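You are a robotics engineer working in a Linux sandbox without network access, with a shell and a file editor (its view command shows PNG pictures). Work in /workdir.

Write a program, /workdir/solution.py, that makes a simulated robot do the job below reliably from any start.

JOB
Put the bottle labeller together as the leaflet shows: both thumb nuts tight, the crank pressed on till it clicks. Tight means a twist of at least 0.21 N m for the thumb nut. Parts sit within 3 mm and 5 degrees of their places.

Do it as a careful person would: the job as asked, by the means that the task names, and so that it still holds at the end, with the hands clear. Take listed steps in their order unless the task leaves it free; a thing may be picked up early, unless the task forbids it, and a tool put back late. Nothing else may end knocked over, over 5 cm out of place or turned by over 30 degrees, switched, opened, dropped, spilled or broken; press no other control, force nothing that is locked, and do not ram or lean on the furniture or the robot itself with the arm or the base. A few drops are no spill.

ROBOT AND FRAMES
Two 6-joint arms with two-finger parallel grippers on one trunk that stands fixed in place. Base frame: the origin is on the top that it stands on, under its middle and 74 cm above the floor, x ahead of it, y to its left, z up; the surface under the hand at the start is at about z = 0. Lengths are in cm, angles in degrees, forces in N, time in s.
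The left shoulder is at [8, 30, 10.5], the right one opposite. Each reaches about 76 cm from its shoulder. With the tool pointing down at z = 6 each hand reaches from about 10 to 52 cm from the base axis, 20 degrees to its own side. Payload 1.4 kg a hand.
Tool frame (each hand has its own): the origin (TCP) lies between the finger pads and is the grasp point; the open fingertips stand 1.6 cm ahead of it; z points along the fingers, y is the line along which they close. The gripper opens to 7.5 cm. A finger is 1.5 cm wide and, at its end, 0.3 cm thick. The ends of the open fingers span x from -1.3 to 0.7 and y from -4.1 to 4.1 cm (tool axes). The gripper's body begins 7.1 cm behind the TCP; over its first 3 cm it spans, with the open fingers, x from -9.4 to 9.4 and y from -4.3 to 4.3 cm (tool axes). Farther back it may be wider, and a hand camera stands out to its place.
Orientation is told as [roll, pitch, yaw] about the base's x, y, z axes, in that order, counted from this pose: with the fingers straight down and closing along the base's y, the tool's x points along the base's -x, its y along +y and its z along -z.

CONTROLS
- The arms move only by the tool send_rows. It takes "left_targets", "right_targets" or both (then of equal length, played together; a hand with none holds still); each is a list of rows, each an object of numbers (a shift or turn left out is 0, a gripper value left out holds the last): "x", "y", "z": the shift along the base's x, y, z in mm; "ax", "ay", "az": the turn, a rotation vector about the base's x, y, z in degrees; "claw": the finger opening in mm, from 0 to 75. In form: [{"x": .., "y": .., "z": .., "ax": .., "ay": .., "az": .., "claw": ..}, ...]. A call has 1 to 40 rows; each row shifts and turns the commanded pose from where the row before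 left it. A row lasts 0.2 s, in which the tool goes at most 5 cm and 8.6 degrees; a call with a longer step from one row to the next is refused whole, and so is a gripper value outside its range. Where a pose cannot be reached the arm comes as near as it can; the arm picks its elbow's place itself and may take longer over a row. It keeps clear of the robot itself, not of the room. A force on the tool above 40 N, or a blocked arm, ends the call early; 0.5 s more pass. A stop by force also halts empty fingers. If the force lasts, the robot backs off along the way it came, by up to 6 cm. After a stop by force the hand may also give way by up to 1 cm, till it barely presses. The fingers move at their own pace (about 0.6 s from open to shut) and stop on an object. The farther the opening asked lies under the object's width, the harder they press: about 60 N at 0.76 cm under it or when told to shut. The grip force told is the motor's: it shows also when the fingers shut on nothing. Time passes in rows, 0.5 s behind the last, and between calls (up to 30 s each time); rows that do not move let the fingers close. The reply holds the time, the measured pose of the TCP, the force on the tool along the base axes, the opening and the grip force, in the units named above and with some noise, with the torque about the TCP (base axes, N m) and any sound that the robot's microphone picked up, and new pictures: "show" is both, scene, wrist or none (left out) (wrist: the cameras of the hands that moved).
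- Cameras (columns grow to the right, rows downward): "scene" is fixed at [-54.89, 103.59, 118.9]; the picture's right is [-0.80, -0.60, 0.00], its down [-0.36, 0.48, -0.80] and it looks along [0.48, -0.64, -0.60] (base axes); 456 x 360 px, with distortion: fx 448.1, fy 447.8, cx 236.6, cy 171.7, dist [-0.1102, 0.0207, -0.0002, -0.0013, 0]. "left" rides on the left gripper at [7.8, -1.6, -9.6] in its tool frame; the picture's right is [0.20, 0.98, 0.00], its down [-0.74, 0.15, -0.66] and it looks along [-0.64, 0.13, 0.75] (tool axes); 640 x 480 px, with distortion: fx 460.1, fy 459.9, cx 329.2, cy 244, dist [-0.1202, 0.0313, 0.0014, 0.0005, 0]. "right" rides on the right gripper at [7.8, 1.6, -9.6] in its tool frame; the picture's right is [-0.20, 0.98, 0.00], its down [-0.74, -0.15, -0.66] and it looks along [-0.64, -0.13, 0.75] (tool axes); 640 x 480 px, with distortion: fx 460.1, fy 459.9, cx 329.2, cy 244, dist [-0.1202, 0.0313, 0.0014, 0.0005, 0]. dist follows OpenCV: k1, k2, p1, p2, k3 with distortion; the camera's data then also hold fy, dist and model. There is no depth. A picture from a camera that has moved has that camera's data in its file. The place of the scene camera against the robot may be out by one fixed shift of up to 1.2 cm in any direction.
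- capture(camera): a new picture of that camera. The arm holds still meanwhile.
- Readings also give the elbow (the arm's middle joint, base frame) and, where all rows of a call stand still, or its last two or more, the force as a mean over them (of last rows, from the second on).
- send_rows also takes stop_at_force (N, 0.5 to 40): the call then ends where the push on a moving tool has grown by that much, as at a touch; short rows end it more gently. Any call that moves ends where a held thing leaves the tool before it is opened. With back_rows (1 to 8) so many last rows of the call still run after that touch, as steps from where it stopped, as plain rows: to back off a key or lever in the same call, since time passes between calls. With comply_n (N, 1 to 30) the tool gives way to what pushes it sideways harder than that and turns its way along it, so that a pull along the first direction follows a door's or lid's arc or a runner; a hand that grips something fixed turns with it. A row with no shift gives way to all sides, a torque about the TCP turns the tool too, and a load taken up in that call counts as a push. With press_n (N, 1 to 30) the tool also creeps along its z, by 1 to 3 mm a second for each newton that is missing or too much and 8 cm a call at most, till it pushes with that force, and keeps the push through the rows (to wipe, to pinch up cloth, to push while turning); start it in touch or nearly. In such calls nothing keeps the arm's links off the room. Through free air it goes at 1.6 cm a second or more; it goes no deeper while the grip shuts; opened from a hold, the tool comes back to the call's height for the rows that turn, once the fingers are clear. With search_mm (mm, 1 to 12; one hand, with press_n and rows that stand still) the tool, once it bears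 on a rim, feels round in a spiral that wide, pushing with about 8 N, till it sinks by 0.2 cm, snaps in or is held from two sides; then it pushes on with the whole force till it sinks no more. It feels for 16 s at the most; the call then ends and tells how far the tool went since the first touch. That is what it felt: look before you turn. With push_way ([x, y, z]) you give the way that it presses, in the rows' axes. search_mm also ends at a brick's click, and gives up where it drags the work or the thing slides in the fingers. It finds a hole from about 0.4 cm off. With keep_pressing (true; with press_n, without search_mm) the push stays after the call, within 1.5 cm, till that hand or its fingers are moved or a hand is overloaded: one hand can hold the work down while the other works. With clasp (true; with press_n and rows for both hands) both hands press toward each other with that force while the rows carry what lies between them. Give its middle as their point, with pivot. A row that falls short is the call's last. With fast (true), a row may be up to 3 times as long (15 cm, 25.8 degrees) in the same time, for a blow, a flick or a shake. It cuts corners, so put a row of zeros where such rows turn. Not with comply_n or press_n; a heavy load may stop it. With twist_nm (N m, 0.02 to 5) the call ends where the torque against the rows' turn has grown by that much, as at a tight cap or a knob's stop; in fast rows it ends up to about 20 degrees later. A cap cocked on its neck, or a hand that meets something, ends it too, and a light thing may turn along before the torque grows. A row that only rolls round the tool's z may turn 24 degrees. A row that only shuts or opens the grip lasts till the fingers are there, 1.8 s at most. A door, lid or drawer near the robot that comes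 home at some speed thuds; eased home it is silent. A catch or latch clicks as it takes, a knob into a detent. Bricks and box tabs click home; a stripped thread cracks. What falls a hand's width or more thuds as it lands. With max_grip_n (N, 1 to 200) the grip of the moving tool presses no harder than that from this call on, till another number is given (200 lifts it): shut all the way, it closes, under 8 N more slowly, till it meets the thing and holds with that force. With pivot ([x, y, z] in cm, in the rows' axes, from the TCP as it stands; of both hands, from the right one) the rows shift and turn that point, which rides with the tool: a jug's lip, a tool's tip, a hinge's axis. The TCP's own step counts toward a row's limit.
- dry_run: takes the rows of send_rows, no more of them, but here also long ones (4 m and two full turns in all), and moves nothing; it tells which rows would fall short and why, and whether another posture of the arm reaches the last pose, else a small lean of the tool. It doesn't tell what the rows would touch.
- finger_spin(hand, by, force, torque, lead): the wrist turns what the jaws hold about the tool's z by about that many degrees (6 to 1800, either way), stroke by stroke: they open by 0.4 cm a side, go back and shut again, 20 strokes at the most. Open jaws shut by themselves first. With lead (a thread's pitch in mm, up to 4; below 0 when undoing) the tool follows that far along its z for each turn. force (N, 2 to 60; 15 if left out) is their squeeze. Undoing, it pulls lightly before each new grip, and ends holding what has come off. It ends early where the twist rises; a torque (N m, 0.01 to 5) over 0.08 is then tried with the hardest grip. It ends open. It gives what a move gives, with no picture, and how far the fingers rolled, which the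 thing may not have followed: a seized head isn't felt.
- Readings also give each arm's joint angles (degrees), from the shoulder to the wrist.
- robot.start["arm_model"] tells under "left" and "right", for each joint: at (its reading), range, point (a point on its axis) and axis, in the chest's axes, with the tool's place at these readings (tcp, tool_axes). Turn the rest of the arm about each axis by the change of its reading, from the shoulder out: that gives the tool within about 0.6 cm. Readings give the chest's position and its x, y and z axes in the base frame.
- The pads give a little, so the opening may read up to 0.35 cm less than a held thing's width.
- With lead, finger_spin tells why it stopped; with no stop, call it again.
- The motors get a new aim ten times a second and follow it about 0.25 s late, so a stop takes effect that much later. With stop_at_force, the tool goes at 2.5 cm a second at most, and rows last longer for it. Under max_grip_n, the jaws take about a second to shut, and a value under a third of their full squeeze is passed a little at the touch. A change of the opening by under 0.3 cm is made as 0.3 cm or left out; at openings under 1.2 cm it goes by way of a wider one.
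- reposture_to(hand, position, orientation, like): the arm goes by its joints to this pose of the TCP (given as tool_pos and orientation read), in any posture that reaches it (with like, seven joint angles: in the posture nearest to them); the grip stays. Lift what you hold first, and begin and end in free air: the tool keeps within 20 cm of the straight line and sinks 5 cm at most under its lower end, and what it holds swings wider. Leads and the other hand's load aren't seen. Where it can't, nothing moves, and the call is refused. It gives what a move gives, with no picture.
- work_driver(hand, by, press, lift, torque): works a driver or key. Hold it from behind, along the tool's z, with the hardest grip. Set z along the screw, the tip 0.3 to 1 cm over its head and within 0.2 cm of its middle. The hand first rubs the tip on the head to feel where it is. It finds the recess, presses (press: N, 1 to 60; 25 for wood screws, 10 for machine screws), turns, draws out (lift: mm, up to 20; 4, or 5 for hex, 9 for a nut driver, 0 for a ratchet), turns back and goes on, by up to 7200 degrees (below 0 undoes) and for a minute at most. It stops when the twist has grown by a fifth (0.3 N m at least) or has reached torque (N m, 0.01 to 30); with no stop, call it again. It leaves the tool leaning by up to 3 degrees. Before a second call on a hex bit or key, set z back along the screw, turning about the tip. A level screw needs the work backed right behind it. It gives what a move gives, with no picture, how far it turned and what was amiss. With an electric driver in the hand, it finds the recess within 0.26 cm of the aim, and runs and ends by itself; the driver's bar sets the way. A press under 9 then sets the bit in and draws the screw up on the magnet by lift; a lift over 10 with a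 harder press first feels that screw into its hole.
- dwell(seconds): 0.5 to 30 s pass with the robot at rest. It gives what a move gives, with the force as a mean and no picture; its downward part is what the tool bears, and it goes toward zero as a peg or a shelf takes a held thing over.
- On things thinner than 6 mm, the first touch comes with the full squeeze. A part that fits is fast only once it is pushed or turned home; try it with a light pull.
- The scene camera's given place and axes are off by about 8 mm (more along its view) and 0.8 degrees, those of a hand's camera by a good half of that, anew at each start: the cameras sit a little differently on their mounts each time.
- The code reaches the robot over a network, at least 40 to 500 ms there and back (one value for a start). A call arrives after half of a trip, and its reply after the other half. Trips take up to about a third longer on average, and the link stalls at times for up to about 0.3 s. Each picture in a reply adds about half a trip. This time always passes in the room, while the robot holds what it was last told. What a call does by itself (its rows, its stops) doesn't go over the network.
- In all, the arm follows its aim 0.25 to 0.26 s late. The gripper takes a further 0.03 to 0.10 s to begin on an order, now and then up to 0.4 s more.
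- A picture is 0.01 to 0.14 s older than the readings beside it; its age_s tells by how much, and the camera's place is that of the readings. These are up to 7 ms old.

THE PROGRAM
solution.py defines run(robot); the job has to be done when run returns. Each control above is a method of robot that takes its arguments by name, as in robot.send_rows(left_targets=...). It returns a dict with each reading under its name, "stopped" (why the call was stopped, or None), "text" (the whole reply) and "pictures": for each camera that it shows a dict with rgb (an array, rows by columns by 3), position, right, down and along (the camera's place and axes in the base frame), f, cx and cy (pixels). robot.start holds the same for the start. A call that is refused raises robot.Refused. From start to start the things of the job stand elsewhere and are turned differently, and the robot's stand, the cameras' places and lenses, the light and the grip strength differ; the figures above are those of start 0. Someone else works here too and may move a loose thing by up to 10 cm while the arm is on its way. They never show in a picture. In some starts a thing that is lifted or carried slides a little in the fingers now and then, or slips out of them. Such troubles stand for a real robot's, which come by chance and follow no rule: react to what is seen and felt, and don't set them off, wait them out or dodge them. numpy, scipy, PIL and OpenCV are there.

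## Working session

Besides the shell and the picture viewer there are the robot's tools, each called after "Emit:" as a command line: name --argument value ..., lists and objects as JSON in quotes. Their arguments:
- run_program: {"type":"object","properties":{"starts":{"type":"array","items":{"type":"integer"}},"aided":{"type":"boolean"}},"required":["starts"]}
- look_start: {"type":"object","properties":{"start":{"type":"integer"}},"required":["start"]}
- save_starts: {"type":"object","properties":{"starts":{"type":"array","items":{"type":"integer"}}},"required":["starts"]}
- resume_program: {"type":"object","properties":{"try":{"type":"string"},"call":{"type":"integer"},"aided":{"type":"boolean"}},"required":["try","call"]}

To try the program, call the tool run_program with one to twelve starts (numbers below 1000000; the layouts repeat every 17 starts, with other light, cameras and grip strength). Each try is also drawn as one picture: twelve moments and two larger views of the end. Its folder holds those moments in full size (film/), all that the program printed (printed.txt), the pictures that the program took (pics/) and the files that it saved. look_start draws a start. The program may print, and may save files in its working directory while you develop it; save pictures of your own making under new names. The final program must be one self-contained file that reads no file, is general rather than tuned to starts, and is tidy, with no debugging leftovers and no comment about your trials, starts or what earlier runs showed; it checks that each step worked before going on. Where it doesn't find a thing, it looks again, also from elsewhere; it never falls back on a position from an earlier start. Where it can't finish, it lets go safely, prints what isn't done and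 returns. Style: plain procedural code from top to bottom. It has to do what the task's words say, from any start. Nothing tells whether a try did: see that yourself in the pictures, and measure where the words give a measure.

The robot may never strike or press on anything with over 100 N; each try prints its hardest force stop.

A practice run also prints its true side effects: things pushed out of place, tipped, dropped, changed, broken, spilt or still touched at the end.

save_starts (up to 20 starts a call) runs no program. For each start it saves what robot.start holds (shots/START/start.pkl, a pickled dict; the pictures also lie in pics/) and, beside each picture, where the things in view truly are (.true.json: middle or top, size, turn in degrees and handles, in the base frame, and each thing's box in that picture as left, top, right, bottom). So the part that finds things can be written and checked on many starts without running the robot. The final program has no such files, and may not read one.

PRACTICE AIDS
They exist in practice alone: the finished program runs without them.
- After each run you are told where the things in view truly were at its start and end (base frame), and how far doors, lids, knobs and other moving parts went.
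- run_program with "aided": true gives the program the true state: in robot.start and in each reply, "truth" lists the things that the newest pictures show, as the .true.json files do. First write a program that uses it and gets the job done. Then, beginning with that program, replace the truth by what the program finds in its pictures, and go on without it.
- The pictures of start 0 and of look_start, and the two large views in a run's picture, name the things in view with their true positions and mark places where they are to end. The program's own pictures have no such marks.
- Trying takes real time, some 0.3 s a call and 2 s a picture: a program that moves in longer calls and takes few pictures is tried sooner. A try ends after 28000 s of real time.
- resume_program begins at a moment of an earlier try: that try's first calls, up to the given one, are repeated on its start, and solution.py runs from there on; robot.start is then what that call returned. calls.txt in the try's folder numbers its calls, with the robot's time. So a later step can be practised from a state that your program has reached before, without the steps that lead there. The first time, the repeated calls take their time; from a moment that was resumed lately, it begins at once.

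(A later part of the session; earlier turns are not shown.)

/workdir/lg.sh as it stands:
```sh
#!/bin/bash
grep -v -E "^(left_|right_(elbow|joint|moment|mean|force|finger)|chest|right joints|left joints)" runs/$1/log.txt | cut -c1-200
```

Emit:
run_program --starts '[408,411,412,415,417,418,420,422,423,424]'

```text
start 408: the program ran to its end; ended at 2399 s after 1112 calls; force stops 0; side effects: none; picture: runs/019_start408/film.png
truly, at the start (base frame, cm): reel plate middle [48.3, 25.6, 1.8], turned -165.0 degrees; label reel middle [24.9, 24.9, 3.1], turned -79.0 degrees; reel cover middle [45.1, 11.8, 1.9], turned -1.0 degrees; guide roller middle [33.8, -33.8, 3.3], turned -133.0 degrees; guide roller middle [48.4, -41.1, 2.5], turned -111.0 degrees; press roller middle [23.8, -55.2, 3.3], turned -72.0 degrees; bridge bar middle [23.6, -43.7, 2.0], turned -87.0 degrees; peel plate middle [40.6, -53.9, 3.6], turned -87.0 degrees; winding spool middle [35.4, -42.9, 3.5], turned -169.0 degrees; thumb nut middle [20.8, 17.4, 0.8], turned 156.0 degrees; thumb nut middle [38.7, 28.3, 1.2], turned 111.0 degrees; crank middle [45.9, -57.9, 1.5], turned -98.0 degrees; parts board middle [32.7, -45.3, 1.1], turned -87.0 degrees; parts board middle [34.5, 14.9, 0.4], turned -92.0 degrees; labeller deck middle [34.5, -15.0, 4.8], turned -90.0 degrees; leaflet middle [60.9, -6.9, 13.3], turned -89.0 degrees
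truly, at the end (base frame, cm): reel plate middle [36.3, -7.9, 2.7], turned 152.0 degrees; label reel middle [36.3, -7.9, 4.2], turned -49.0 degrees; reel cover middle [36.3, -7.8, 7.0], turned -30.0 degrees; guide roller middle [29.5, -14.6, 4.1], turned -83.0 degrees; guide roller middle [29.5, -18.2, 4.1], turned -20.0 degrees; press roller middle [29.5, -25.3, 4.1], turned 76.0 degrees; bridge bar middle [29.5, -19.9, 7.2], turned 89.0 degrees; peel plate middle [36.5, -26.0, 4.5], turned 1.0 degrees; winding spool middle [38.0, -19.5, 4.3], turned -90.0 degrees; thumb nut middle [36.3, -7.8, 8.8], turned -73.0 degrees; thumb nut middle [29.5, -21.8, 8.3], turned 59.0 degrees; crank middle [39.8, -19.5, 9.3], turned -90.0 degrees; parts board middle [32.7, -45.3, 1.1], turned -87.0 degrees; labeller deck middle [34.5, -15.0, 4.8], turned -90.0 degrees; parts board middle [34.5, 14.9, 0.4], turned -92.0 degrees
The thumb nut 1 is tight at 0.38 N m.
The thumb nut 2 is tight at 0.41 N m.
The labeller is put together.
real 1865 s, cpu 173 s, 274 MB, 1112 calls, 208 pics

start 411: the program ran to its end; ended at 1827 s after 958 calls; force stops 0; side effects: none; picture: runs/019_start411/film.png
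truly, at the start (base frame, cm): reel plate middle [41.7, 27.8, 1.9], turned -16.0 degrees; label reel middle [24.7, 18.4, 3.1], turned -169.0 degrees; reel cover middle [43.3, 6.1, 1.9], turned 90.0 degrees; guide roller middle [34.1, -28.9, 2.5], turned 111.0 degrees; guide roller middle [46.2, -54.9, 3.3], turned 179.0 degrees; press roller middle [37.9, -54.8, 3.3], turned -126.0 degrees; bridge bar middle [25.5, -42.0, 2.0], turned -90.0 degrees; peel plate middle [42.0, -53.0, 3.6], turned -90.0 degrees; winding spool middle [49.0, -38.2, 3.2], turned 39.0 degrees; thumb nut middle [27.8, 3.0, 1.5], turned -72.0 degrees; thumb nut middle [22.7, 4.4, 1.5], turned 86.0 degrees; crank middle [32.3, -40.1, 1.8], turned -179.0 degrees; parts board middle [34.5, -44.0, 1.1], turned -90.0 degrees; parts board middle [34.0, 14.2, 0.4], turned -87.0 degrees; leaflet middle [59.6, -4.7, 13.3], turned -91.0 degrees; labeller deck middle [34.5, -15.0, 4.8], turned -90.0 degrees
truly, at the end (base frame, cm): reel plate middle [36.3, -7.9, 2.7], turned 10.0 degrees; label reel middle [36.3, -7.9, 4.2], turned 116.0 degrees; reel cover middle [36.2, -7.8, 7.0], turned 76.0 degrees; press roller middle [29.5, -25.3, 4.1], turned 8.0 degrees; bridge bar middle [29.5, -19.9, 7.2], turned 91.0 degrees; peel plate middle [36.5, -26.0, 4.5], turned 0.0 degrees; winding spool middle [38.0, -19.5, 4.3], turned 90.0 degrees; thumb nut middle [36.3, -7.8, 8.8], turned -123.0 degrees; thumb nut middle [29.5, -21.8, 8.3], turned -153.0 degrees; crank middle [39.8, -19.5, 9.3], turned -90.0 degrees; parts board middle [34.5, -44.0, 1.1], turned -90.0 degrees; labeller deck middle [34.5, -15.0, 4.8], turned -90.0 degrees; parts board middle [34.0, 14.2, 0.4], turned -87.0 degrees
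The thumb nut 1 is tight at 0.40 N m.
The thumb nut 2 is tight at 0.41 N m.
The labeller is put together.
real 1628 s, cpu 128 s, 274 MB, 958 calls, 155 pics

start 412: the program ran to its end; ended at 1962 s after 998 calls; force stops 0; side effects: none; picture: runs/019_start412/film.png
truly, at the start (base frame, cm): reel plate middle [47.1, 26.7, 1.8], turned 167.0 degrees; label reel middle [27.9, 25.6, 3.1], turned 147.0 degrees; reel cover middle [34.2, 7.4, 1.9], turned 88.0 degrees; guide roller middle [34.9, -59.5, 1.1], turned 179.0 degrees; guide roller middle [40.9, -29.2, 2.0], turned -123.0 degrees; press roller middle [42.1, -41.4, 3.3], turned -39.0 degrees; bridge bar middle [25.2, -42.0, 2.0], turned -91.0 degrees; peel plate middle [41.6, -53.3, 3.6], turned -91.0 degrees; thumb nut middle [28.2, 15.5, 1.5], turned 179.0 degrees; thumb nut middle [21.1, 7.6, 1.5], turned -134.0 degrees; crank middle [45.0, -34.3, 1.8], turned 59.0 degrees; labeller deck middle [34.5, -15.0, 4.8], turned -90.0 degrees; parts board middle [34.2, -44.2, 1.1], turned -91.0 degrees; parts board middle [33.7, 13.5, 0.4], turned -93.0 degrees; leaflet middle [61.0, -7.5, 13.3], turned -90.0 degrees
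truly, at the end (base frame, cm): reel plate middle [36.3, -7.9, 2.7], turned 33.0 degrees; label reel middle [36.2, -7.9, 4.2], turned 167.0 degrees; reel cover middle [36.2, -7.8, 7.0], turned 59.0 degrees; guide roller middle [29.6, -14.6, 4.1], turned 104.0 degrees; guide roller middle [29.5, -18.2, 4.1], turned -103.0 degrees; press roller middle [29.5, -25.4, 4.1], turned 52.0 degrees; bridge bar middle [29.5, -20.1, 7.2], turned 90.0 degrees; peel plate middle [36.4, -26.0, 4.5], turned 0.0 degrees; winding spool middle [38.0, -19.5, 4.3], turned -90.0 degrees; thumb nut middle [29.5, -21.8, 8.3], turned -176.0 degrees; thumb nut middle [36.3, -7.8, 8.8], turned -125.0 degrees; crank middle [39.8, -19.5, 9.3], turned -90.0 degrees; parts board middle [34.2, -44.2, 1.1], turned -91.0 degrees; labeller deck middle [34.5, -15.0, 4.8], turned -90.0 degrees; parts board middle [33.7, 13.5, 0.4], turned -93.0 degrees
The thumb nut 1 is tight at 0.42 N m.
The thumb nut 2 is tight at 0.37 N m.
The labeller is put together.
real 1761 s, cpu 125 s, 272 MB, 998 calls, 160 pics

start 415: the program ran to its end; ended at 2519 s after 1118 calls; force stops 0; side effects: none; picture: runs/019_start415/film.png
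truly, at the start (base frame, cm): reel plate middle [39.3, 27.6, 1.9], turned -20.0 degrees; label reel middle [22.0, 8.1, 3.1], turned 83.0 degrees; reel cover middle [22.1, 24.0, 1.9], turned -15.0 degrees; guide roller middle [25.7, -54.4, 3.3], turned -164.0 degrees; guide roller middle [31.3, -29.1, 2.0], turned -143.0 degrees; press roller middle [36.3, -59.9, 1.6], turned 0.0 degrees; bridge bar middle [23.2, -42.8, 2.0], turned -87.0 degrees; peel plate middle [40.3, -52.9, 3.6], turned -87.0 degrees; winding spool middle [41.7, -37.5, 3.5], turned -123.0 degrees; thumb nut middle [32.6, 5.8, 1.5], turned 44.0 degrees; thumb nut middle [28.7, 11.2, 1.5], turned -115.0 degrees; crank middle [35.8, -44.3, 1.8], turned 60.0 degrees; parts board middle [33.2, 17.0, 0.4], turned -90.0 degrees; parts board middle [32.3, -44.3, 1.1], turned -87.0 degrees; leaflet middle [59.6, -7.7, 13.3], turned -93.0 degrees; labeller deck middle [34.5, -15.0, 4.8], turned -90.0 degrees
truly, at the end (base frame, cm): reel plate middle [36.4, -7.9, 2.7], turned -39.0 degrees; label reel middle [36.4, -7.9, 4.2], turned 52.0 degrees; reel cover middle [36.4, -7.9, 7.0], turned 14.0 degrees; guide roller middle [29.4, -14.4, 4.1], turned -71.0 degrees; guide roller middle [29.3, -18.1, 4.1], turned -167.0 degrees; press roller middle [29.0, -25.2, 4.1], turned -92.0 degrees; bridge bar middle [29.2, -19.8, 7.2], turned 87.0 degrees; peel plate middle [35.9, -26.0, 4.5], turned -2.0 degrees; winding spool middle [37.7, -19.6, 4.3], turned -92.0 degrees; thumb nut middle [36.4, -7.9, 8.8], turned 21.0 degrees; thumb nut middle [29.1, -21.6, 8.3], turned -22.0 degrees; crank middle [39.5, -19.7, 9.3], turned -92.0 degrees; parts board middle [32.3, -44.3, 1.1], turned -87.0 degrees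; labeller deck middle [34.3, -15.0, 4.8], turned -92.0 degrees; parts board middle [33.2, 17.0, 0.4], turned -90.0 degrees
The thumb nut 1 is tight at 0.37 N m.
the right hand was stopped on its way
The thumb nut 2 is tight at 0.43 N m.
The labeller is put together.
real 2011 s, cpu 202 s, 273 MB, 1118 calls, 188 pics

start 417: the program ran to its end; ended at 2026 s after 986 calls; force stops 0; side effects: none; picture: runs/019_start417/film.png
truly, at the start (base frame, cm): reel plate middle [39.6, 26.2, 1.8], turned -129.0 degrees; label reel middle [21.5, 20.2, 3.1], turned 17.0 degrees; reel cover middle [41.2, 9.3, 1.9], turned -50.0 degrees; guide roller middle [29.3, -37.9, 3.3], turned -6.0 degrees; guide roller middle [51.0, -40.6, 1.1], turned -89.0 degrees; press roller middle [36.9, -50.7, 3.3], turned 127.0 degrees; bridge bar middle [25.5, -42.0, 2.0], turned -90.0 degrees; peel plate middle [42.0, -53.0, 3.6], turned -90.0 degrees; winding spool middle [40.3, -38.4, 3.5], turned 159.0 degrees; thumb nut middle [27.5, 13.2, 1.5], turned 90.0 degrees; thumb nut middle [30.9, 7.9, 1.5], turned -80.0 degrees; crank middle [40.5, -31.1, 1.4], turned -6.0 degrees; parts board middle [34.5, -44.0, 1.1], turned -90.0 degrees; parts board middle [33.4, 12.6, 0.4], turned -92.0 degrees; leaflet middle [58.4, 1.0, 13.3], turned -89.0 degrees; labeller deck middle [34.5, -15.0, 4.8], turned -90.0 degrees
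truly, at the end (base frame, cm): reel plate middle [36.2, -7.8, 2.7], turned 83.0 degrees; label reel middle [36.3, -7.9, 4.2], turned -57.0 degrees; reel cover middle [36.3, -7.9, 7.0], turned -64.0 degrees; guide roller middle [29.5, -14.5, 4.1], turned 55.0 degrees; guide roller middle [29.5, -18.2, 4.1], turned -106.0 degrees; press roller middle [29.5, -25.4, 4.1], turned -142.0 degrees; bridge bar middle [29.5, -20.0, 7.2], turned 89.0 degrees; peel plate middle [36.5, -26.0, 4.5], turned 0.0 degrees; winding spool middle [37.9, -19.5, 4.3], turned 180.0 degrees; thumb nut middle [36.3, -7.8, 8.8], turned 17.0 degrees; thumb nut middle [29.5, -21.8, 8.3], turned -122.0 degrees; crank middle [39.8, -19.5, 9.3], turned -89.0 degrees; parts board middle [34.5, -44.0, 1.1], turned -90.0 degrees; labeller deck middle [34.5, -15.0, 4.8], turned -90.0 degrees; parts board middle [33.4, 12.6, 0.4], turned -92.0 degrees
The thumb nut 1 is tight at 0.39 N m.
The thumb nut 2 is tight at 0.38 N m.
The labeller is put together.
real 1676 s, cpu 119 s, 275 MB, 986 calls, 160 pics

start 418: the program ran to its end; ended at 2694 s after 1250 calls; force stops 0; side effects: none; picture: runs/019_start418/film.png
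truly, at the start (base frame, cm): reel plate middle [38.6, 23.3, 1.9], turned -132.0 degrees; label reel middle [22.7, 12.6, 3.1], turned 105.0 degrees; reel cover middle [45.6, 5.6, 1.9], turned -5.0 degrees; guide roller middle [28.2, -28.9, 2.1], turned -7.0 degrees; guide roller middle [17.2, -42.2, 1.1], turned -89.0 degrees; press roller middle [30.9, -51.4, 3.3], turned -46.0 degrees; bridge bar middle [25.5, -42.0, 2.0], turned -90.0 degrees; peel plate middle [42.0, -53.0, 3.6], turned -90.0 degrees; winding spool middle [48.8, -35.8, 3.2], turned 40.0 degrees; thumb nut middle [25.6, 0.6, 1.2], turned 44.0 degrees; thumb nut middle [34.5, 0.5, 1.1], turned -70.0 degrees; crank middle [37.5, -50.3, 1.8], turned -48.0 degrees; parts board middle [34.5, 14.0, 0.4], turned -90.0 degrees; parts board middle [34.5, -44.0, 1.1], turned -90.0 degrees; leaflet middle [61.1, 3.2, 13.3], turned -90.0 degrees; labeller deck middle [34.5, -15.0, 4.8], turned -90.0 degrees
truly, at the end (base frame, cm): reel plate middle [36.3, -7.9, 2.7], turned -148.0 degrees; label reel middle [36.3, -7.9, 4.2], turned 164.0 degrees; reel cover middle [36.3, -7.9, 7.0], turned -21.0 degrees; guide roller middle [29.6, -18.2, 4.1], turned 60.0 degrees; guide roller middle [29.5, -14.7, 4.1], turned -179.0 degrees; press roller middle [29.6, -25.4, 4.1], turned -136.0 degrees; bridge bar middle [29.5, -20.1, 7.2], turned 90.0 degrees; peel plate middle [36.6, -25.9, 4.5], turned 0.0 degrees; winding spool middle [38.0, -19.5, 4.3], turned 89.0 degrees; thumb nut middle [29.5, -21.8, 8.3], turned 149.0 degrees; thumb nut middle [36.3, -7.8, 8.8], turned -86.0 degrees; crank middle [39.8, -19.5, 9.3], turned -89.0 degrees; parts board middle [34.5, -43.8, 1.1], turned -90.0 degrees;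 labeller deck middle [34.5, -15.0, 4.8], turned -90.0 degrees; parts board middle [34.5, 14.0, 0.4], turned -90.0 degrees
the thumb nut 1 is no longer where it was
The thumb nut 1 is tight at 0.41 N m.
the guide roller 2 slides down beside its place
The thumb nut 2 is tight at 0.39 N m.
the crank is no longer where it was
The labeller is put together.
real 2092 s, cpu 169 s, 277 MB, 1250 calls, 198 pics

start 420: the program ran to its end; ended at 2232 s after 997 calls; force stops 0; side effects: none; picture: runs/019_start420/film.png
truly, at the start (base frame, cm): reel plate middle [42.5, 24.8, 1.9], turned -82.0 degrees; reel cover middle [44.1, 11.7, 1.9], turned -160.0 degrees; guide roller middle [32.9, -38.4, 3.3], turned 26.0 degrees; guide roller middle [35.7, -57.8, 2.5], turned -31.0 degrees; press roller middle [30.4, -51.8, 3.3], turned -45.0 degrees; bridge bar middle [26.2, -41.5, 2.0], turned -88.0 degrees; peel plate middle [43.0, -52.0, 3.6], turned -88.0 degrees; winding spool middle [41.3, -32.7, 3.5], turned 18.0 degrees; thumb nut middle [20.7, 7.4, 0.7], turned -153.0 degrees; thumb nut middle [31.8, 6.3, 1.5], turned -93.0 degrees; crank middle [40.7, -42.0, 1.8], turned -139.0 degrees; parts board middle [36.2, 14.8, 0.4], turned -88.0 degrees; parts board middle [35.2, -43.2, 1.1], turned -88.0 degrees; leaflet middle [61.8, -6.6, 13.3], turned -90.0 degrees; labeller deck middle [34.5, -15.0, 4.8], turned -90.0 degrees
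truly, at the end (base frame, cm): reel plate middle [36.2, -7.8, 2.7], turned -113.0 degrees; label reel middle [36.2, -7.9, 4.2], turned 123.0 degrees; reel cover middle [36.3, -7.9, 7.0], turned 171.0 degrees; guide roller middle [29.5, -14.6, 4.1], turned 86.0 degrees; press roller middle [29.5, -25.4, 4.1], turned 61.0 degrees; bridge bar middle [29.5, -19.9, 7.2], turned 89.0 degrees; peel plate middle [36.5, -26.0, 4.5], turned 0.0 degrees; winding spool middle [38.0, -19.5, 4.3], turned 1.0 degrees; thumb nut middle [29.5, -21.8, 8.3], turned -130.0 degrees; thumb nut middle [36.3, -7.8, 8.8], turned -173.0 degrees; crank middle [39.8, -19.3, 9.3], turned -82.0 degrees; parts board middle [35.2, -43.2, 1.1], turned -88.0 degrees; labeller deck middle [34.5, -15.0, 4.8], turned -90.0 degrees; parts board middle [36.2, 14.8, 0.4], turned -88.0 degrees
the label reel is no longer where it was
The thumb nut 1 is tight at 0.39 N m.
The thumb nut 2 is tight at 0.41 N m.
The labeller is put together.
real 1779 s, cpu 122 s, 272 MB, 997 calls, 169 pics

start 422: the program ran to its end; ended at 2350 s after 1048 calls; force stops 0; side effects: none; picture: runs/019_start422/film.png
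truly, at the start (base frame, cm): reel plate middle [43.4, 20.3, 1.9], turned 79.0 degrees; label reel middle [24.7, 25.3, 3.1], turned 174.0 degrees; guide roller middle [26.9, -55.6, 3.3], turned -175.0 degrees; guide roller middle [33.8, -54.6, 3.3], turned 93.0 degrees; press roller middle [45.8, -49.6, 3.3], turned -24.0 degrees; bridge bar middle [25.6, -42.3, 2.0], turned -89.0 degrees; peel plate middle [42.3, -53.1, 3.6], turned -89.0 degrees; winding spool middle [44.4, -40.9, 3.5], turned -134.0 degrees; thumb nut middle [27.8, 11.0, 1.5], turned -129.0 degrees; thumb nut middle [48.5, 10.1, 0.7], turned 5.0 degrees; crank middle [34.0, -44.7, 1.8], turned 170.0 degrees; parts board middle [31.7, 16.5, 0.4], turned -105.0 degrees; parts board middle [34.7, -44.2, 1.1], turned -89.0 degrees; leaflet middle [61.3, -7.2, 13.3], turned -90.0 degrees
truly, at the end (base frame, cm): reel plate middle [36.2, -7.8, 2.7], turned 46.0 degrees; label reel middle [36.2, -7.9, 4.2], turned 83.0 degrees; reel cover middle [36.3, -7.8, 7.0], turned -121.0 degrees; guide roller middle [29.5, -18.2, 4.1], turned 18.0 degrees; guide roller middle [29.6, -14.6, 4.1], turned 148.0 degrees; press roller middle [29.6, -25.4, 4.1], turned 70.0 degrees; bridge bar middle [29.5, -19.9, 7.2], turned 90.0 degrees; peel plate middle [36.5, -26.0, 4.5], turned 0.0 degrees; winding spool middle [38.0, -19.5, 4.3], turned -90.0 degrees; thumb nut middle [36.3, -7.8, 8.8], turned -179.0 degrees; thumb nut middle [29.5, -21.8, 8.3], turned 3.0 degrees; crank middle [39.8, -19.4, 9.3], turned -86.0 degrees; parts board middle [34.6, -44.2, 1.1], turned -89.0 degrees; labeller deck middle [34.5, -15.0, 4.8], turned -90.0 degrees; parts board middle [31.7, 16.5, 0.4], turned -105.0 degrees
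The thumb nut 1 is tight at 0.37 N m.
The thumb nut 2 is tight at 0.43 N m.
The labeller is put together.
real 1848 s, cpu 125 s, 273 MB, 1048 calls, 175 pics

start 423: the program ran to its end; ended at 2336 s after 1100 calls; force stops 0; side effects: none; picture: runs/019_start423/film.png
truly, at the start (base frame, cm): reel plate middle [40.2, 25.5, 1.8], turned 135.0 degrees; label reel middle [24.2, 3.1, 3.1], turned 173.0 degrees; reel cover middle [35.5, 5.1, 1.9], turned -90.0 degrees; guide roller middle [36.8, -33.5, 3.3], turned 115.0 degrees; guide roller middle [37.0, -43.8, 3.3], turned -68.0 degrees; press roller middle [42.9, -59.6, 1.5], turned -16.0 degrees; bridge bar middle [26.3, -40.8, 2.0], turned -94.0 degrees; peel plate middle [42.0, -52.9, 3.6], turned -94.0 degrees; winding spool middle [43.7, -35.5, 3.5], turned -94.0 degrees; thumb nut middle [20.5, 13.9, 1.5], turned 44.0 degrees; thumb nut middle [20.9, 25.7, 0.8], turned -119.0 degrees; crank middle [25.7, -54.7, 1.5], turned -94.0 degrees; parts board middle [35.1, -43.4, 1.1], turned -94.0 degrees; parts board middle [28.7, 12.0, 0.4], turned -90.0 degrees; labeller deck middle [34.5, -15.0, 4.8], turned -90.0 degrees; leaflet middle [60.4, -6.2, 13.3], turned -85.0 degrees
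truly, at the end (base frame, cm): reel plate middle [36.3, -7.8, 2.7], turned 166.0 degrees; label reel middle [36.4, -7.8, 4.2], turned 146.0 degrees; reel cover middle [36.3, -7.8, 7.0], turned -105.0 degrees; guide roller middle [29.5, -14.5, 4.1], turned 6.0 degrees; press roller middle [29.5, -25.4, 4.1], turned -23.0 degrees; bridge bar middle [29.5, -19.9, 7.2], turned 90.0 degrees; peel plate middle [36.5, -26.0, 4.5], turned 180.0 degrees; winding spool middle [37.9, -19.5, 4.3], turned -91.0 degrees; thumb nut middle [29.5, -21.8, 8.3], turned 40.0 degrees; crank middle [39.8, -19.5, 9.3], turned -90.0 degrees; parts board middle [35.1, -43.4, 1.1], turned -94.0 degrees; labeller deck middle [34.5, -15.0, 4.8], turned -90.0 degrees; parts board middle [28.7, 12.0, 0.4], turned -90.0 degrees
The thumb nut 1 is tight at 0.41 N m.
the press roller slides down beside its place
The thumb nut 2 is tight at 0.37 N m.
the peel plate is no longer where it was
The labeller is put together.
real 1861 s, cpu 129 s, 274 MB, 1100 calls, 181 pics

start 424: the program ran to its end; ended at 2611 s after 1192 calls; force stops 0; side effects: none; picture: runs/019_start424/film.png
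truly, at the start (base frame, cm): reel plate middle [41.5, 24.0, 1.9], turned -114.0 degrees; label reel middle [26.3, 27.4, 3.1], turned 63.0 degrees; reel cover middle [36.3, 10.2, 1.9], turned 67.0 degrees; guide roller middle [36.6, -36.3, 3.3], turned -115.0 degrees; guide roller middle [29.5, -44.2, 3.3], turned -59.0 degrees; press roller middle [36.2, -53.5, 3.3], turned 118.0 degrees; bridge bar middle [25.3, -43.1, 2.0], turned -90.0 degrees; peel plate middle [41.8, -54.1, 3.6], turned -90.0 degrees; winding spool middle [25.2, -56.1, 3.5], turned -131.0 degrees; thumb nut middle [27.0, 2.4, 1.2], turned 170.0 degrees; thumb nut middle [21.4, 3.6, 1.1], turned -159.0 degrees; crank middle [38.4, -41.7, 1.8], turned -171.0 degrees; parts board middle [35.5, 15.4, 0.4], turned -93.0 degrees; parts board middle [34.3, -45.1, 1.1], turned -90.0 degrees; labeller deck middle [34.5, -15.0, 4.8], turned -90.0 degrees; leaflet middle [60.7, -9.6, 13.3], turned -92.0 degrees
truly, at the end (base frame, cm): reel plate middle [36.3, -7.9, 2.7], turned -128.0 degrees; label reel middle [36.3, -7.9, 4.2], turned 78.0 degrees; reel cover middle [36.3, -7.9, 7.0], turned 22.0 degrees; guide roller middle [29.5, -14.6, 4.1], turned -55.0 degrees; guide roller middle [29.5, -18.2, 4.1], turned 136.0 degrees; press roller middle [29.5, -25.4, 4.1], turned -92.0 degrees; bridge bar middle [29.5, -20.0, 7.2], turned 90.0 degrees; peel plate middle [36.5, -26.2, 4.5], turned 0.0 degrees; winding spool middle [38.0, -19.5, 4.3], turned -5.0 degrees; thumb nut middle [29.5, -21.8, 8.3], turned 126.0 degrees; thumb nut middle [36.3, -7.8, 8.8], turned 44.0 degrees; crank middle [39.8, -19.5, 9.3], turned -90.0 degrees; parts board middle [34.2, -45.0, 1.1], turned -90.0 degrees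; labeller deck middle [34.5, -15.0, 4.8], turned -90.0 degrees; parts board middle [35.5, 15.4, 0.4], turned -93.0 degrees
The thumb nut 1 is tight at 0.41 N m.
the right hand was stopped on its way
The thumb nut 2 is tight at 0.39 N m.
The labeller is put together.
real 2016 s, cpu 149 s, 272 MB, 1192 calls, 195 pics
```

```bash
cd /workdir; for s in 408 411 412 415 417 418 420 422 423 424; do echo "== $s"; ./lg.sh 019_start$s | grep -E " (trouble|search|again|hop) |heard| ! " | grep -v "torque grew" | cut -c1-220; done
```

```text
== 408
  80    236 search crank score=0.47 at=[44.85 -55.74 2.40]
 101    293 search crank score=0.47 at=[44.85 -55.74 2.40]
 123    364 search crank score=0.47 at=[44.85 -55.74 2.40]
1030   2252 search crank score=0.66 at=[20.40 -14.58 1.05]
1100 ! {'heard': 'snap'}
== 411
 946 ! {'heard': 'snap'}
== 412
 984 ! {'heard': 'snap'}
== 415
 666 ! {'stopped': 'stopped in row 5 (right hand): the held thing left the tool; the commanded pose is now the measured one', 'stopped in row 5 (right hand)': 'the held thing left the tool; the comman
 666   1442 trouble  text=the right hand was stopped on its way | stopped in row 5 (right hand): the held thing left the tool; the commanded pose is now the measured one
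 687   1495 search thumb nut 2 score=0.59 at=[24.63 -5.93 1.47]
 981   2267 search winding spool score=0.72 at=[37.57 -37.74 0.74]
1105 ! {'heard': 'snap'}
== 417
 972 ! {'heard': 'snap'}
== 418
 225    500 trouble  text=the thumb nut 1 is no longer where it was | None
 502   1165 trouble  text=the guide roller 2 slides down beside its place | None
 539   1248 search guide roller 2 score=0.51 at=[19.97 -15.46 0.06]
 965   2176 hop peel plate lead=-0.15 hop=[-0.15 0.02 0.00] height=0.13
 977   2193 hop peel plate lead=-0.15 hop=[-0.26 0.04 0.00] height=0.17
1014   2252 hop peel plate lead=-0.09 hop=[-0.09 0.01 0.00] height=0.06
1028   2271 hop peel plate lead=-0.09 hop=[-0.25 0.03 0.00] height=0.14
1156   2528 trouble  text=the crank is no longer where it was | None
1238 ! {'heard': 'snap'}
== 420
 128    310 trouble  text=the label reel is no longer where it was | None
 155    385 search label reel score=0.79 at=[15.51 28.96 0.18]
 984 ! {'heard': 'snap'}
== 422
 267    603 search thumb nut 1 score=0.62 at=[19.41 -7.49 0.15]
1035 ! {'heard': 'snap'}
== 423
 289    626 hop thumb nut 1 lead=-0.01 hop=[-0.01 -0.01 0.00] height=0.00
 299    640 hop thumb nut 1 lead=-0.01 hop=[-0.17 -0.10 0.00] height=-0.00
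 570   1232 trouble  text=the press roller slides down beside its place | None
 605   1311 search press roller score=0.68 at=[19.41 -14.56 -0.22]
 910   2008 trouble  text=the peel plate is no longer where it was | None
1087 ! {'heard': 'snap'}
== 424
 492 ! {'stopped': 'stopped in row 27 (right hand): the held thing left the tool; the commanded pose is now the measured one', 'stopped in row 27 (right hand)': 'the held thing left the tool; the comm
 492   1134 trouble  text=the right hand was stopped on its way | stopped in row 27 (right hand): the held thing left the tool; the commanded pose is now the measured one
 512   1175 search guide roller 2 score=0.71 at=[35.03 -15.80 2.89]
 688   1524 hop bridge bar lead=0.12 hop=[0.02 0.11 0.00] height=-0.17
1115 ! {'heard': 'snap'}
1166 ! {'heard': 'pop'}
1179 ! {'heard': 'snap'}
```

```bash
cd /workdir && for s in 420 422; do echo "== $s"; ./lg.sh 019_start$s | awk '/ mount crank/{f=1} f' | grep -v -E " (lower|over|follow) " | cut -c1-200; done
```

```text
== 420
 882   2002 mount crank real=1639.98
 888   2020 locate crank score=0.53 moved=[-0.5 -0.3 2.0 0.4 0.5 -0.0] pic148
 888   2020 check crank beside=21.86 over=-7.28 lean=88.40
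 888   2020 plan crank hand=right final=False costs=[0.87 0.74 0.00] tilts=[6.04 5.72] at=[41.14 -42.23 1.86]
 893   2037 approach crank score=0.56 moved=[0.9 1.5 1.4 -0.3 0.1 0.4] pic151
 900   2047 closed crank width=2.05 off=[-0.05 0.00 -0.21] force=51.50
 903   2057 load crank share=0.60 count=143 all=[0.60 0.35 0.57 0.52 0.35 0.65 0.36 0.38] moved=[0.1 0.6 0.8 0.2 -0.0 0.2] pic152
 921   2090 locate crank score=0.48 moved=[-0.2 -0.3 -1.3 2.5 -5.8 0.1] pic153
 921   2090 check crank beside=21.99 over=-8.02 lean=88.76
 921   2090 plan crank hand=right final=True costs=[0.59 1.17 1.09] tilts=[36.76 52.00] at=[18.87 -7.97 1.41]
 927   2107 approach crank score=0.41 moved=[0.5 0.1 -0.7 0.2 -0.1 0.2] pic156
 934   2117 closed crank width=1.43 off=[0.02 -0.00 -0.03] force=51.60
 940   2135 load crank share=0.63 count=93 all=[0.63 0.39 0.61 0.29 0.34 0.38 0.34 0.23] moved=[-1.0 0.2 0.4 -0.2 -0.3 -0.1] pic157
 940   2135 deck deck share=0.70 count=241 moved=[2.0 -1.3 -0.6 -0.1 0.0 -0.1] pic157
 943   2138 load crank share=0.65 count=92 all=[0.65 0.39 0.41 0.33 0.33 0.41 0.37 0.25] moved=[-0.3 -0.1 0.2 -0.1 -0.2 0.0] pic158
 943   2138 deck deck share=0.68 count=239 moved=[2.0 -1.1 -0.6 -0.0 -0.0 -0.1] pic158
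 961   2168 pinned crank free=0.39 score=0.34 off=[0.18 0.24 0.03]
 961   2168 locate crank score=0.34 moved=[-1.4 0.0 3.8 -0.6 0.0 0.8] pic159
 961   2168 check crank beside=0.02 over=0.38 lean=0.09
 961   2168 crank crank angle=-14.06 options=[2.69 1.73 3.37 2.37 1.27 0.37 3.25 2.25 -0.23 -1.04 -5.17 -4.84 -5.50 -5.24 -5.10 -4.72 -5.85 -5.67 -5.07 -4.62]
 966   2177 approach crank score=0.35 moved=[0.3 1.1 -0.3 -0.2 0.0 0.2] pic162
 973   2186 closed crank width=2.29 off=[0.02 0.00 0.09] force=51.70
 974   2188 turn  ran=True went=[-0.4 0.2 0.2 0.2 -0.2 13.7] moment=[0.02 0.01 0.00] force=[-1.00 -0.10 0.30] width=2.29
 975   2188 load crank share=0.38 count=133 all=[0.38 0.39 0.36 0.35 0.40 0.43 0.42 0.43] moved=[-0.0 0.1 0.1 -0.1 0.8 0.2] pic163
 975   2188 deck deck share=0.64 count=135 moved=[0.0 1.1 -0.2 -0.1 0.1 0.1] pic163
 976   2188 load crank share=0.40 count=132 all=[0.40 0.35 0.33 0.33 0.40 0.39 0.36 0.38] moved=[0.4 0.2 -0.4 -0.2 1.5 0.1] pic164
 976   2188 deck deck share=0.66 count=135 moved=[-0.0 1.1 -0.2 -0.1 0.1 0.1] pic164
 977   2188 load crank share=0.41 count=132 all=[0.41 0.37 0.36 0.38 0.36 0.37 0.41 0.41] moved=[0.1 0.1 0.0 -0.0 0.9 0.1] pic165
 977   2188 deck deck share=0.65 count=135 moved=[0.0 1.0 -0.2 -0.1 0.1 0.2] pic165
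 978   2191 press  miss=[0.0 -0.2 0.1 0.0 0.0 -0.1] sag=0.34 force=[-0.60 0.10 1.90]
 979   2193 press  miss=[-0.0 -0.2 1.2 0.0 0.0 -0.1] sag=0.58 force=[1.20 0.90 5.90]
 980   2194 press  miss=[-0.0 -0.3 1.4 0.0 0.0 -0.1] sag=0.91 force=[0.20 -0.40 7.90]
 981   2195 press  miss=[-0.0 -0.2 1.5 -0.1 0.5 -0.1] sag=1.25 force=[1.10 0.00 9.50]
 982   2196 press  miss=[-0.0 -0.2 1.6 -0.1 0.5 -0.2] sag=1.59 force=[0.70 0.10 10.50]
 983   2198 press  miss=[-0.0 -0.3 2.1 -0.1 0.6 -0.2] sag=1.89 force=[0.40 -0.20 12.50]
 984 ! {'heard': 'snap'}
 984   2199 press  miss=[0.2 -0.1 2.7 -0.2 0.9 -0.2] sag=2.18 force=[0.20 -0.40 12.80]
 996   2223 pinned crank free=0.51 score=0.43 off=[0.08 0.01 0.01]
 996   2223 locate crank score=0.43 moved=[-0.0 0.2 -1.3 -0.2 -2.2 4.2] pic166
 996   2223 check crank beside=0.09 over=-0.03 lean=0.05
== 422
 929   2110 mount crank real=1697.70
 935   2129 locate crank score=0.61 moved=[-0.9 -0.7 0.8 0.9 0.4 -0.2] pic154
 935   2129 check crank beside=25.76 over=-7.29 lean=89.02
 935   2129 plan crank hand=right final=False costs=[0.75 0.69 0.00] tilts=[4.74 5.72] at=[33.36 -45.06 1.87]
 940   2148 approach crank score=0.57 moved=[1.9 1.6 1.0 -0.1 0.2 0.2] pic157
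 947   2158 closed crank width=2.04 off=[-0.05 -0.00 -0.11] force=60.90
 950   2169 load crank share=0.62 count=139 all=[0.62 0.44 0.59 0.52 0.36 0.61 0.45 0.36] moved=[-0.3 0.4 0.3 0.4 -0.0 0.3] pic158
 967   2207 locate crank score=0.40 moved=[-0.6 0.2 -0.7 2.7 -5.3 3.5] pic159
 967   2207 check crank beside=21.90 over=-7.98 lean=88.69
 967   2207 plan crank hand=right final=True costs=[0.62 0.94 1.09] tilts=[36.69 52.00] at=[18.99 -8.00 1.35]
 972   2216 approach crank score=0.38 moved=[0.4 -0.1 -1.7 0.1 -0.1 -0.2] pic162
 979   2226 closed crank width=1.44 off=[0.03 -0.00 0.02] force=59.80
 985   2243 load crank share=0.66 count=78 all=[0.43 0.36 0.66 0.32 0.39 0.46 0.36 0.24] moved=[-4.0 -0.4 2.1 0.1 -0.6 0.1] pic163
 985   2243 deck deck share=0.58 count=200 moved=[-0.1 -0.2 0.4 -0.1 -0.0 -0.2] pic163
 988   2246 load crank share=0.64 count=79 all=[0.64 0.42 0.37 0.32 0.32 0.32 0.33 0.26] moved=[0.0 -0.0 0.1 -0.0 0.3 0.1] pic164
 988   2246 deck deck share=0.54 count=198 moved=[0.1 -0.5 0.4 -0.1 -0.0 -0.3] pic164
1008   2278 pinned crank free=0.46 score=0.44 off=[0.13 0.15 0.06]
1008   2278 locate crank score=0.44 moved=[-0.1 0.3 2.9 -0.7 0.6 3.7] pic165
1008   2278 check crank beside=0.08 over=0.38 lean=0.04
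1008   2278 crank crank angle=2.91 options=[3.46 2.46 3.37 2.37 2.12 1.12 3.25 2.25 0.73 -0.27 -5.33 -6.33 -5.64 -6.64 -5.28 -6.28 -5.97 -6.97 -5.25 -6.25]
1013   2287 approach crank score=0.39 moved=[-0.6 3.5 -1.1 -0.2 0.1 0.5] pic168
1020   2296 closed crank width=2.28 off=[-0.00 0.00 -0.07] force=60.30
1021   2298 turn  ran=True went=[0.2 -0.1 -0.0 -0.0 -0.1 -2.2] moment=[-0.01 0.00 0.03] force=[1.40 -0.60 0.80] width=2.28
1022   2298 load crank share=0.46 count=124 all=[0.34 0.35 0.35 0.36 0.32 0.37 0.44 0.46] moved=[2.4 0.5 -0.0 -0.1 16.2 -0.0] pic169
1022   2298 deck deck share=0.67 count=134 moved=[-0.8 0.4 -0.6 -0.1 -0.0 0.0] pic169
1023   2299 turn  ran=True went=[-0.0 0.2 -0.0 -0.0 -0.2 -0.9] moment=[-0.02 -0.02 0.01] force=[2.40 -0.40 0.50] width=2.28
1024   2299 load crank share=0.46 count=123 all=[0.46 0.36 0.36 0.35 0.39 0.43 0.35 0.35] moved=[-0.1 0.2 -0.0 -0.0 -0.1 0.0] pic170
1024   2299 deck deck share=0.69 count=135 moved=[-0.8 0.8 -0.7 -0.1 -0.0 0.0] pic170
1025   2299 load crank share=0.48 count=124 all=[0.48 0.36 0.39 0.42 0.36 0.44 0.38 0.35] moved=[-0.0 0.1 -0.1 0.0 -0.3 0.0] pic171
1025   2299 deck deck share=0.69 count=135 moved=[-0.8 0.8 -0.7 -0.1 -0.0 -0.0] pic171
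1026   2302 press  miss=[-0.3 0.6 0.6 0.0 0.2 0.1] sag=0.29 force=[2.00 0.00 2.90]
1027   2303 press  miss=[-0.1 0.1 1.0 -0.1 0.5 0.1] sag=0.60 force=[1.20 0.60 3.70]
1028   2305 press  miss=[-0.3 0.3 1.5 -0.2 0.5 0.1] sag=0.90 force=[2.00 0.20 4.90]
1029   2306 press  miss=[-0.4 0.3 1.7 -0.2 0.5 0.1] sag=1.23 force=[0.70 0.70 6.00]
1030   2307 press  miss=[-0.5 0.7 2.0 -0.3 0.6 0.2] sag=1.55 force=[1.50 -0.20 8.70]
1031   2309 press  miss=[-0.1 0.3 2.1 -0.5 0.9 0.2] sag=1.89 force=[1.50 0.40 9.20]
1032   2310 press  miss=[0.1 0.3 2.5 -0.6 1.3 0.3] sag=2.20 force=[-0.90 -0.80 9.60]
1033   2311 press  miss=[-0.2 0.7 2.6 -0.6 1.3 0.4] sag=2.54 force=[0.80 -0.80 12.60]
1034   2312 press  miss=[-0.4 0.5 3.4 -0.6 1.3 0.4] sag=2.81 force=[1.20 -0.60 13.70]
1035 ! {'heard': 'snap'}
1035   2314 press  miss=[-0.4 0.5 4.2 -0.7 1.4 0.4] sag=3.08 force=[1.00 -0.30 15.30]
1047   2343 pinned crank free=0.32 score=0.49 off=[0.26 -0.09 0.21]
1047   2343 locate crank score=0.49 moved=[-3.2 0.2 5.6 -0.0 -15.0 0.4] pic172
1047   2343 check crank beside=0.02 over=0.01 lean=0.05
```

```bash
cd /workdir && cat sh.py && python sh.py 019_start420 159 160 161 162 163 166 167 168 cols=4 allthings=True s=0.7 && cp pics/m.png pics/m1.png
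```

```text
from dev import *
import sys
a=sys.argv[2:]; k=dict(x.split('=') for x in a if '=' in x); ids=[]
for x in a:
    if '=' not in x: ids+=list(range(int(x.split('-')[0]),int(x.split('-')[-1])+1))
show(sys.argv[1],ids,**{n:eval(v) for n,v in k.items()})
```

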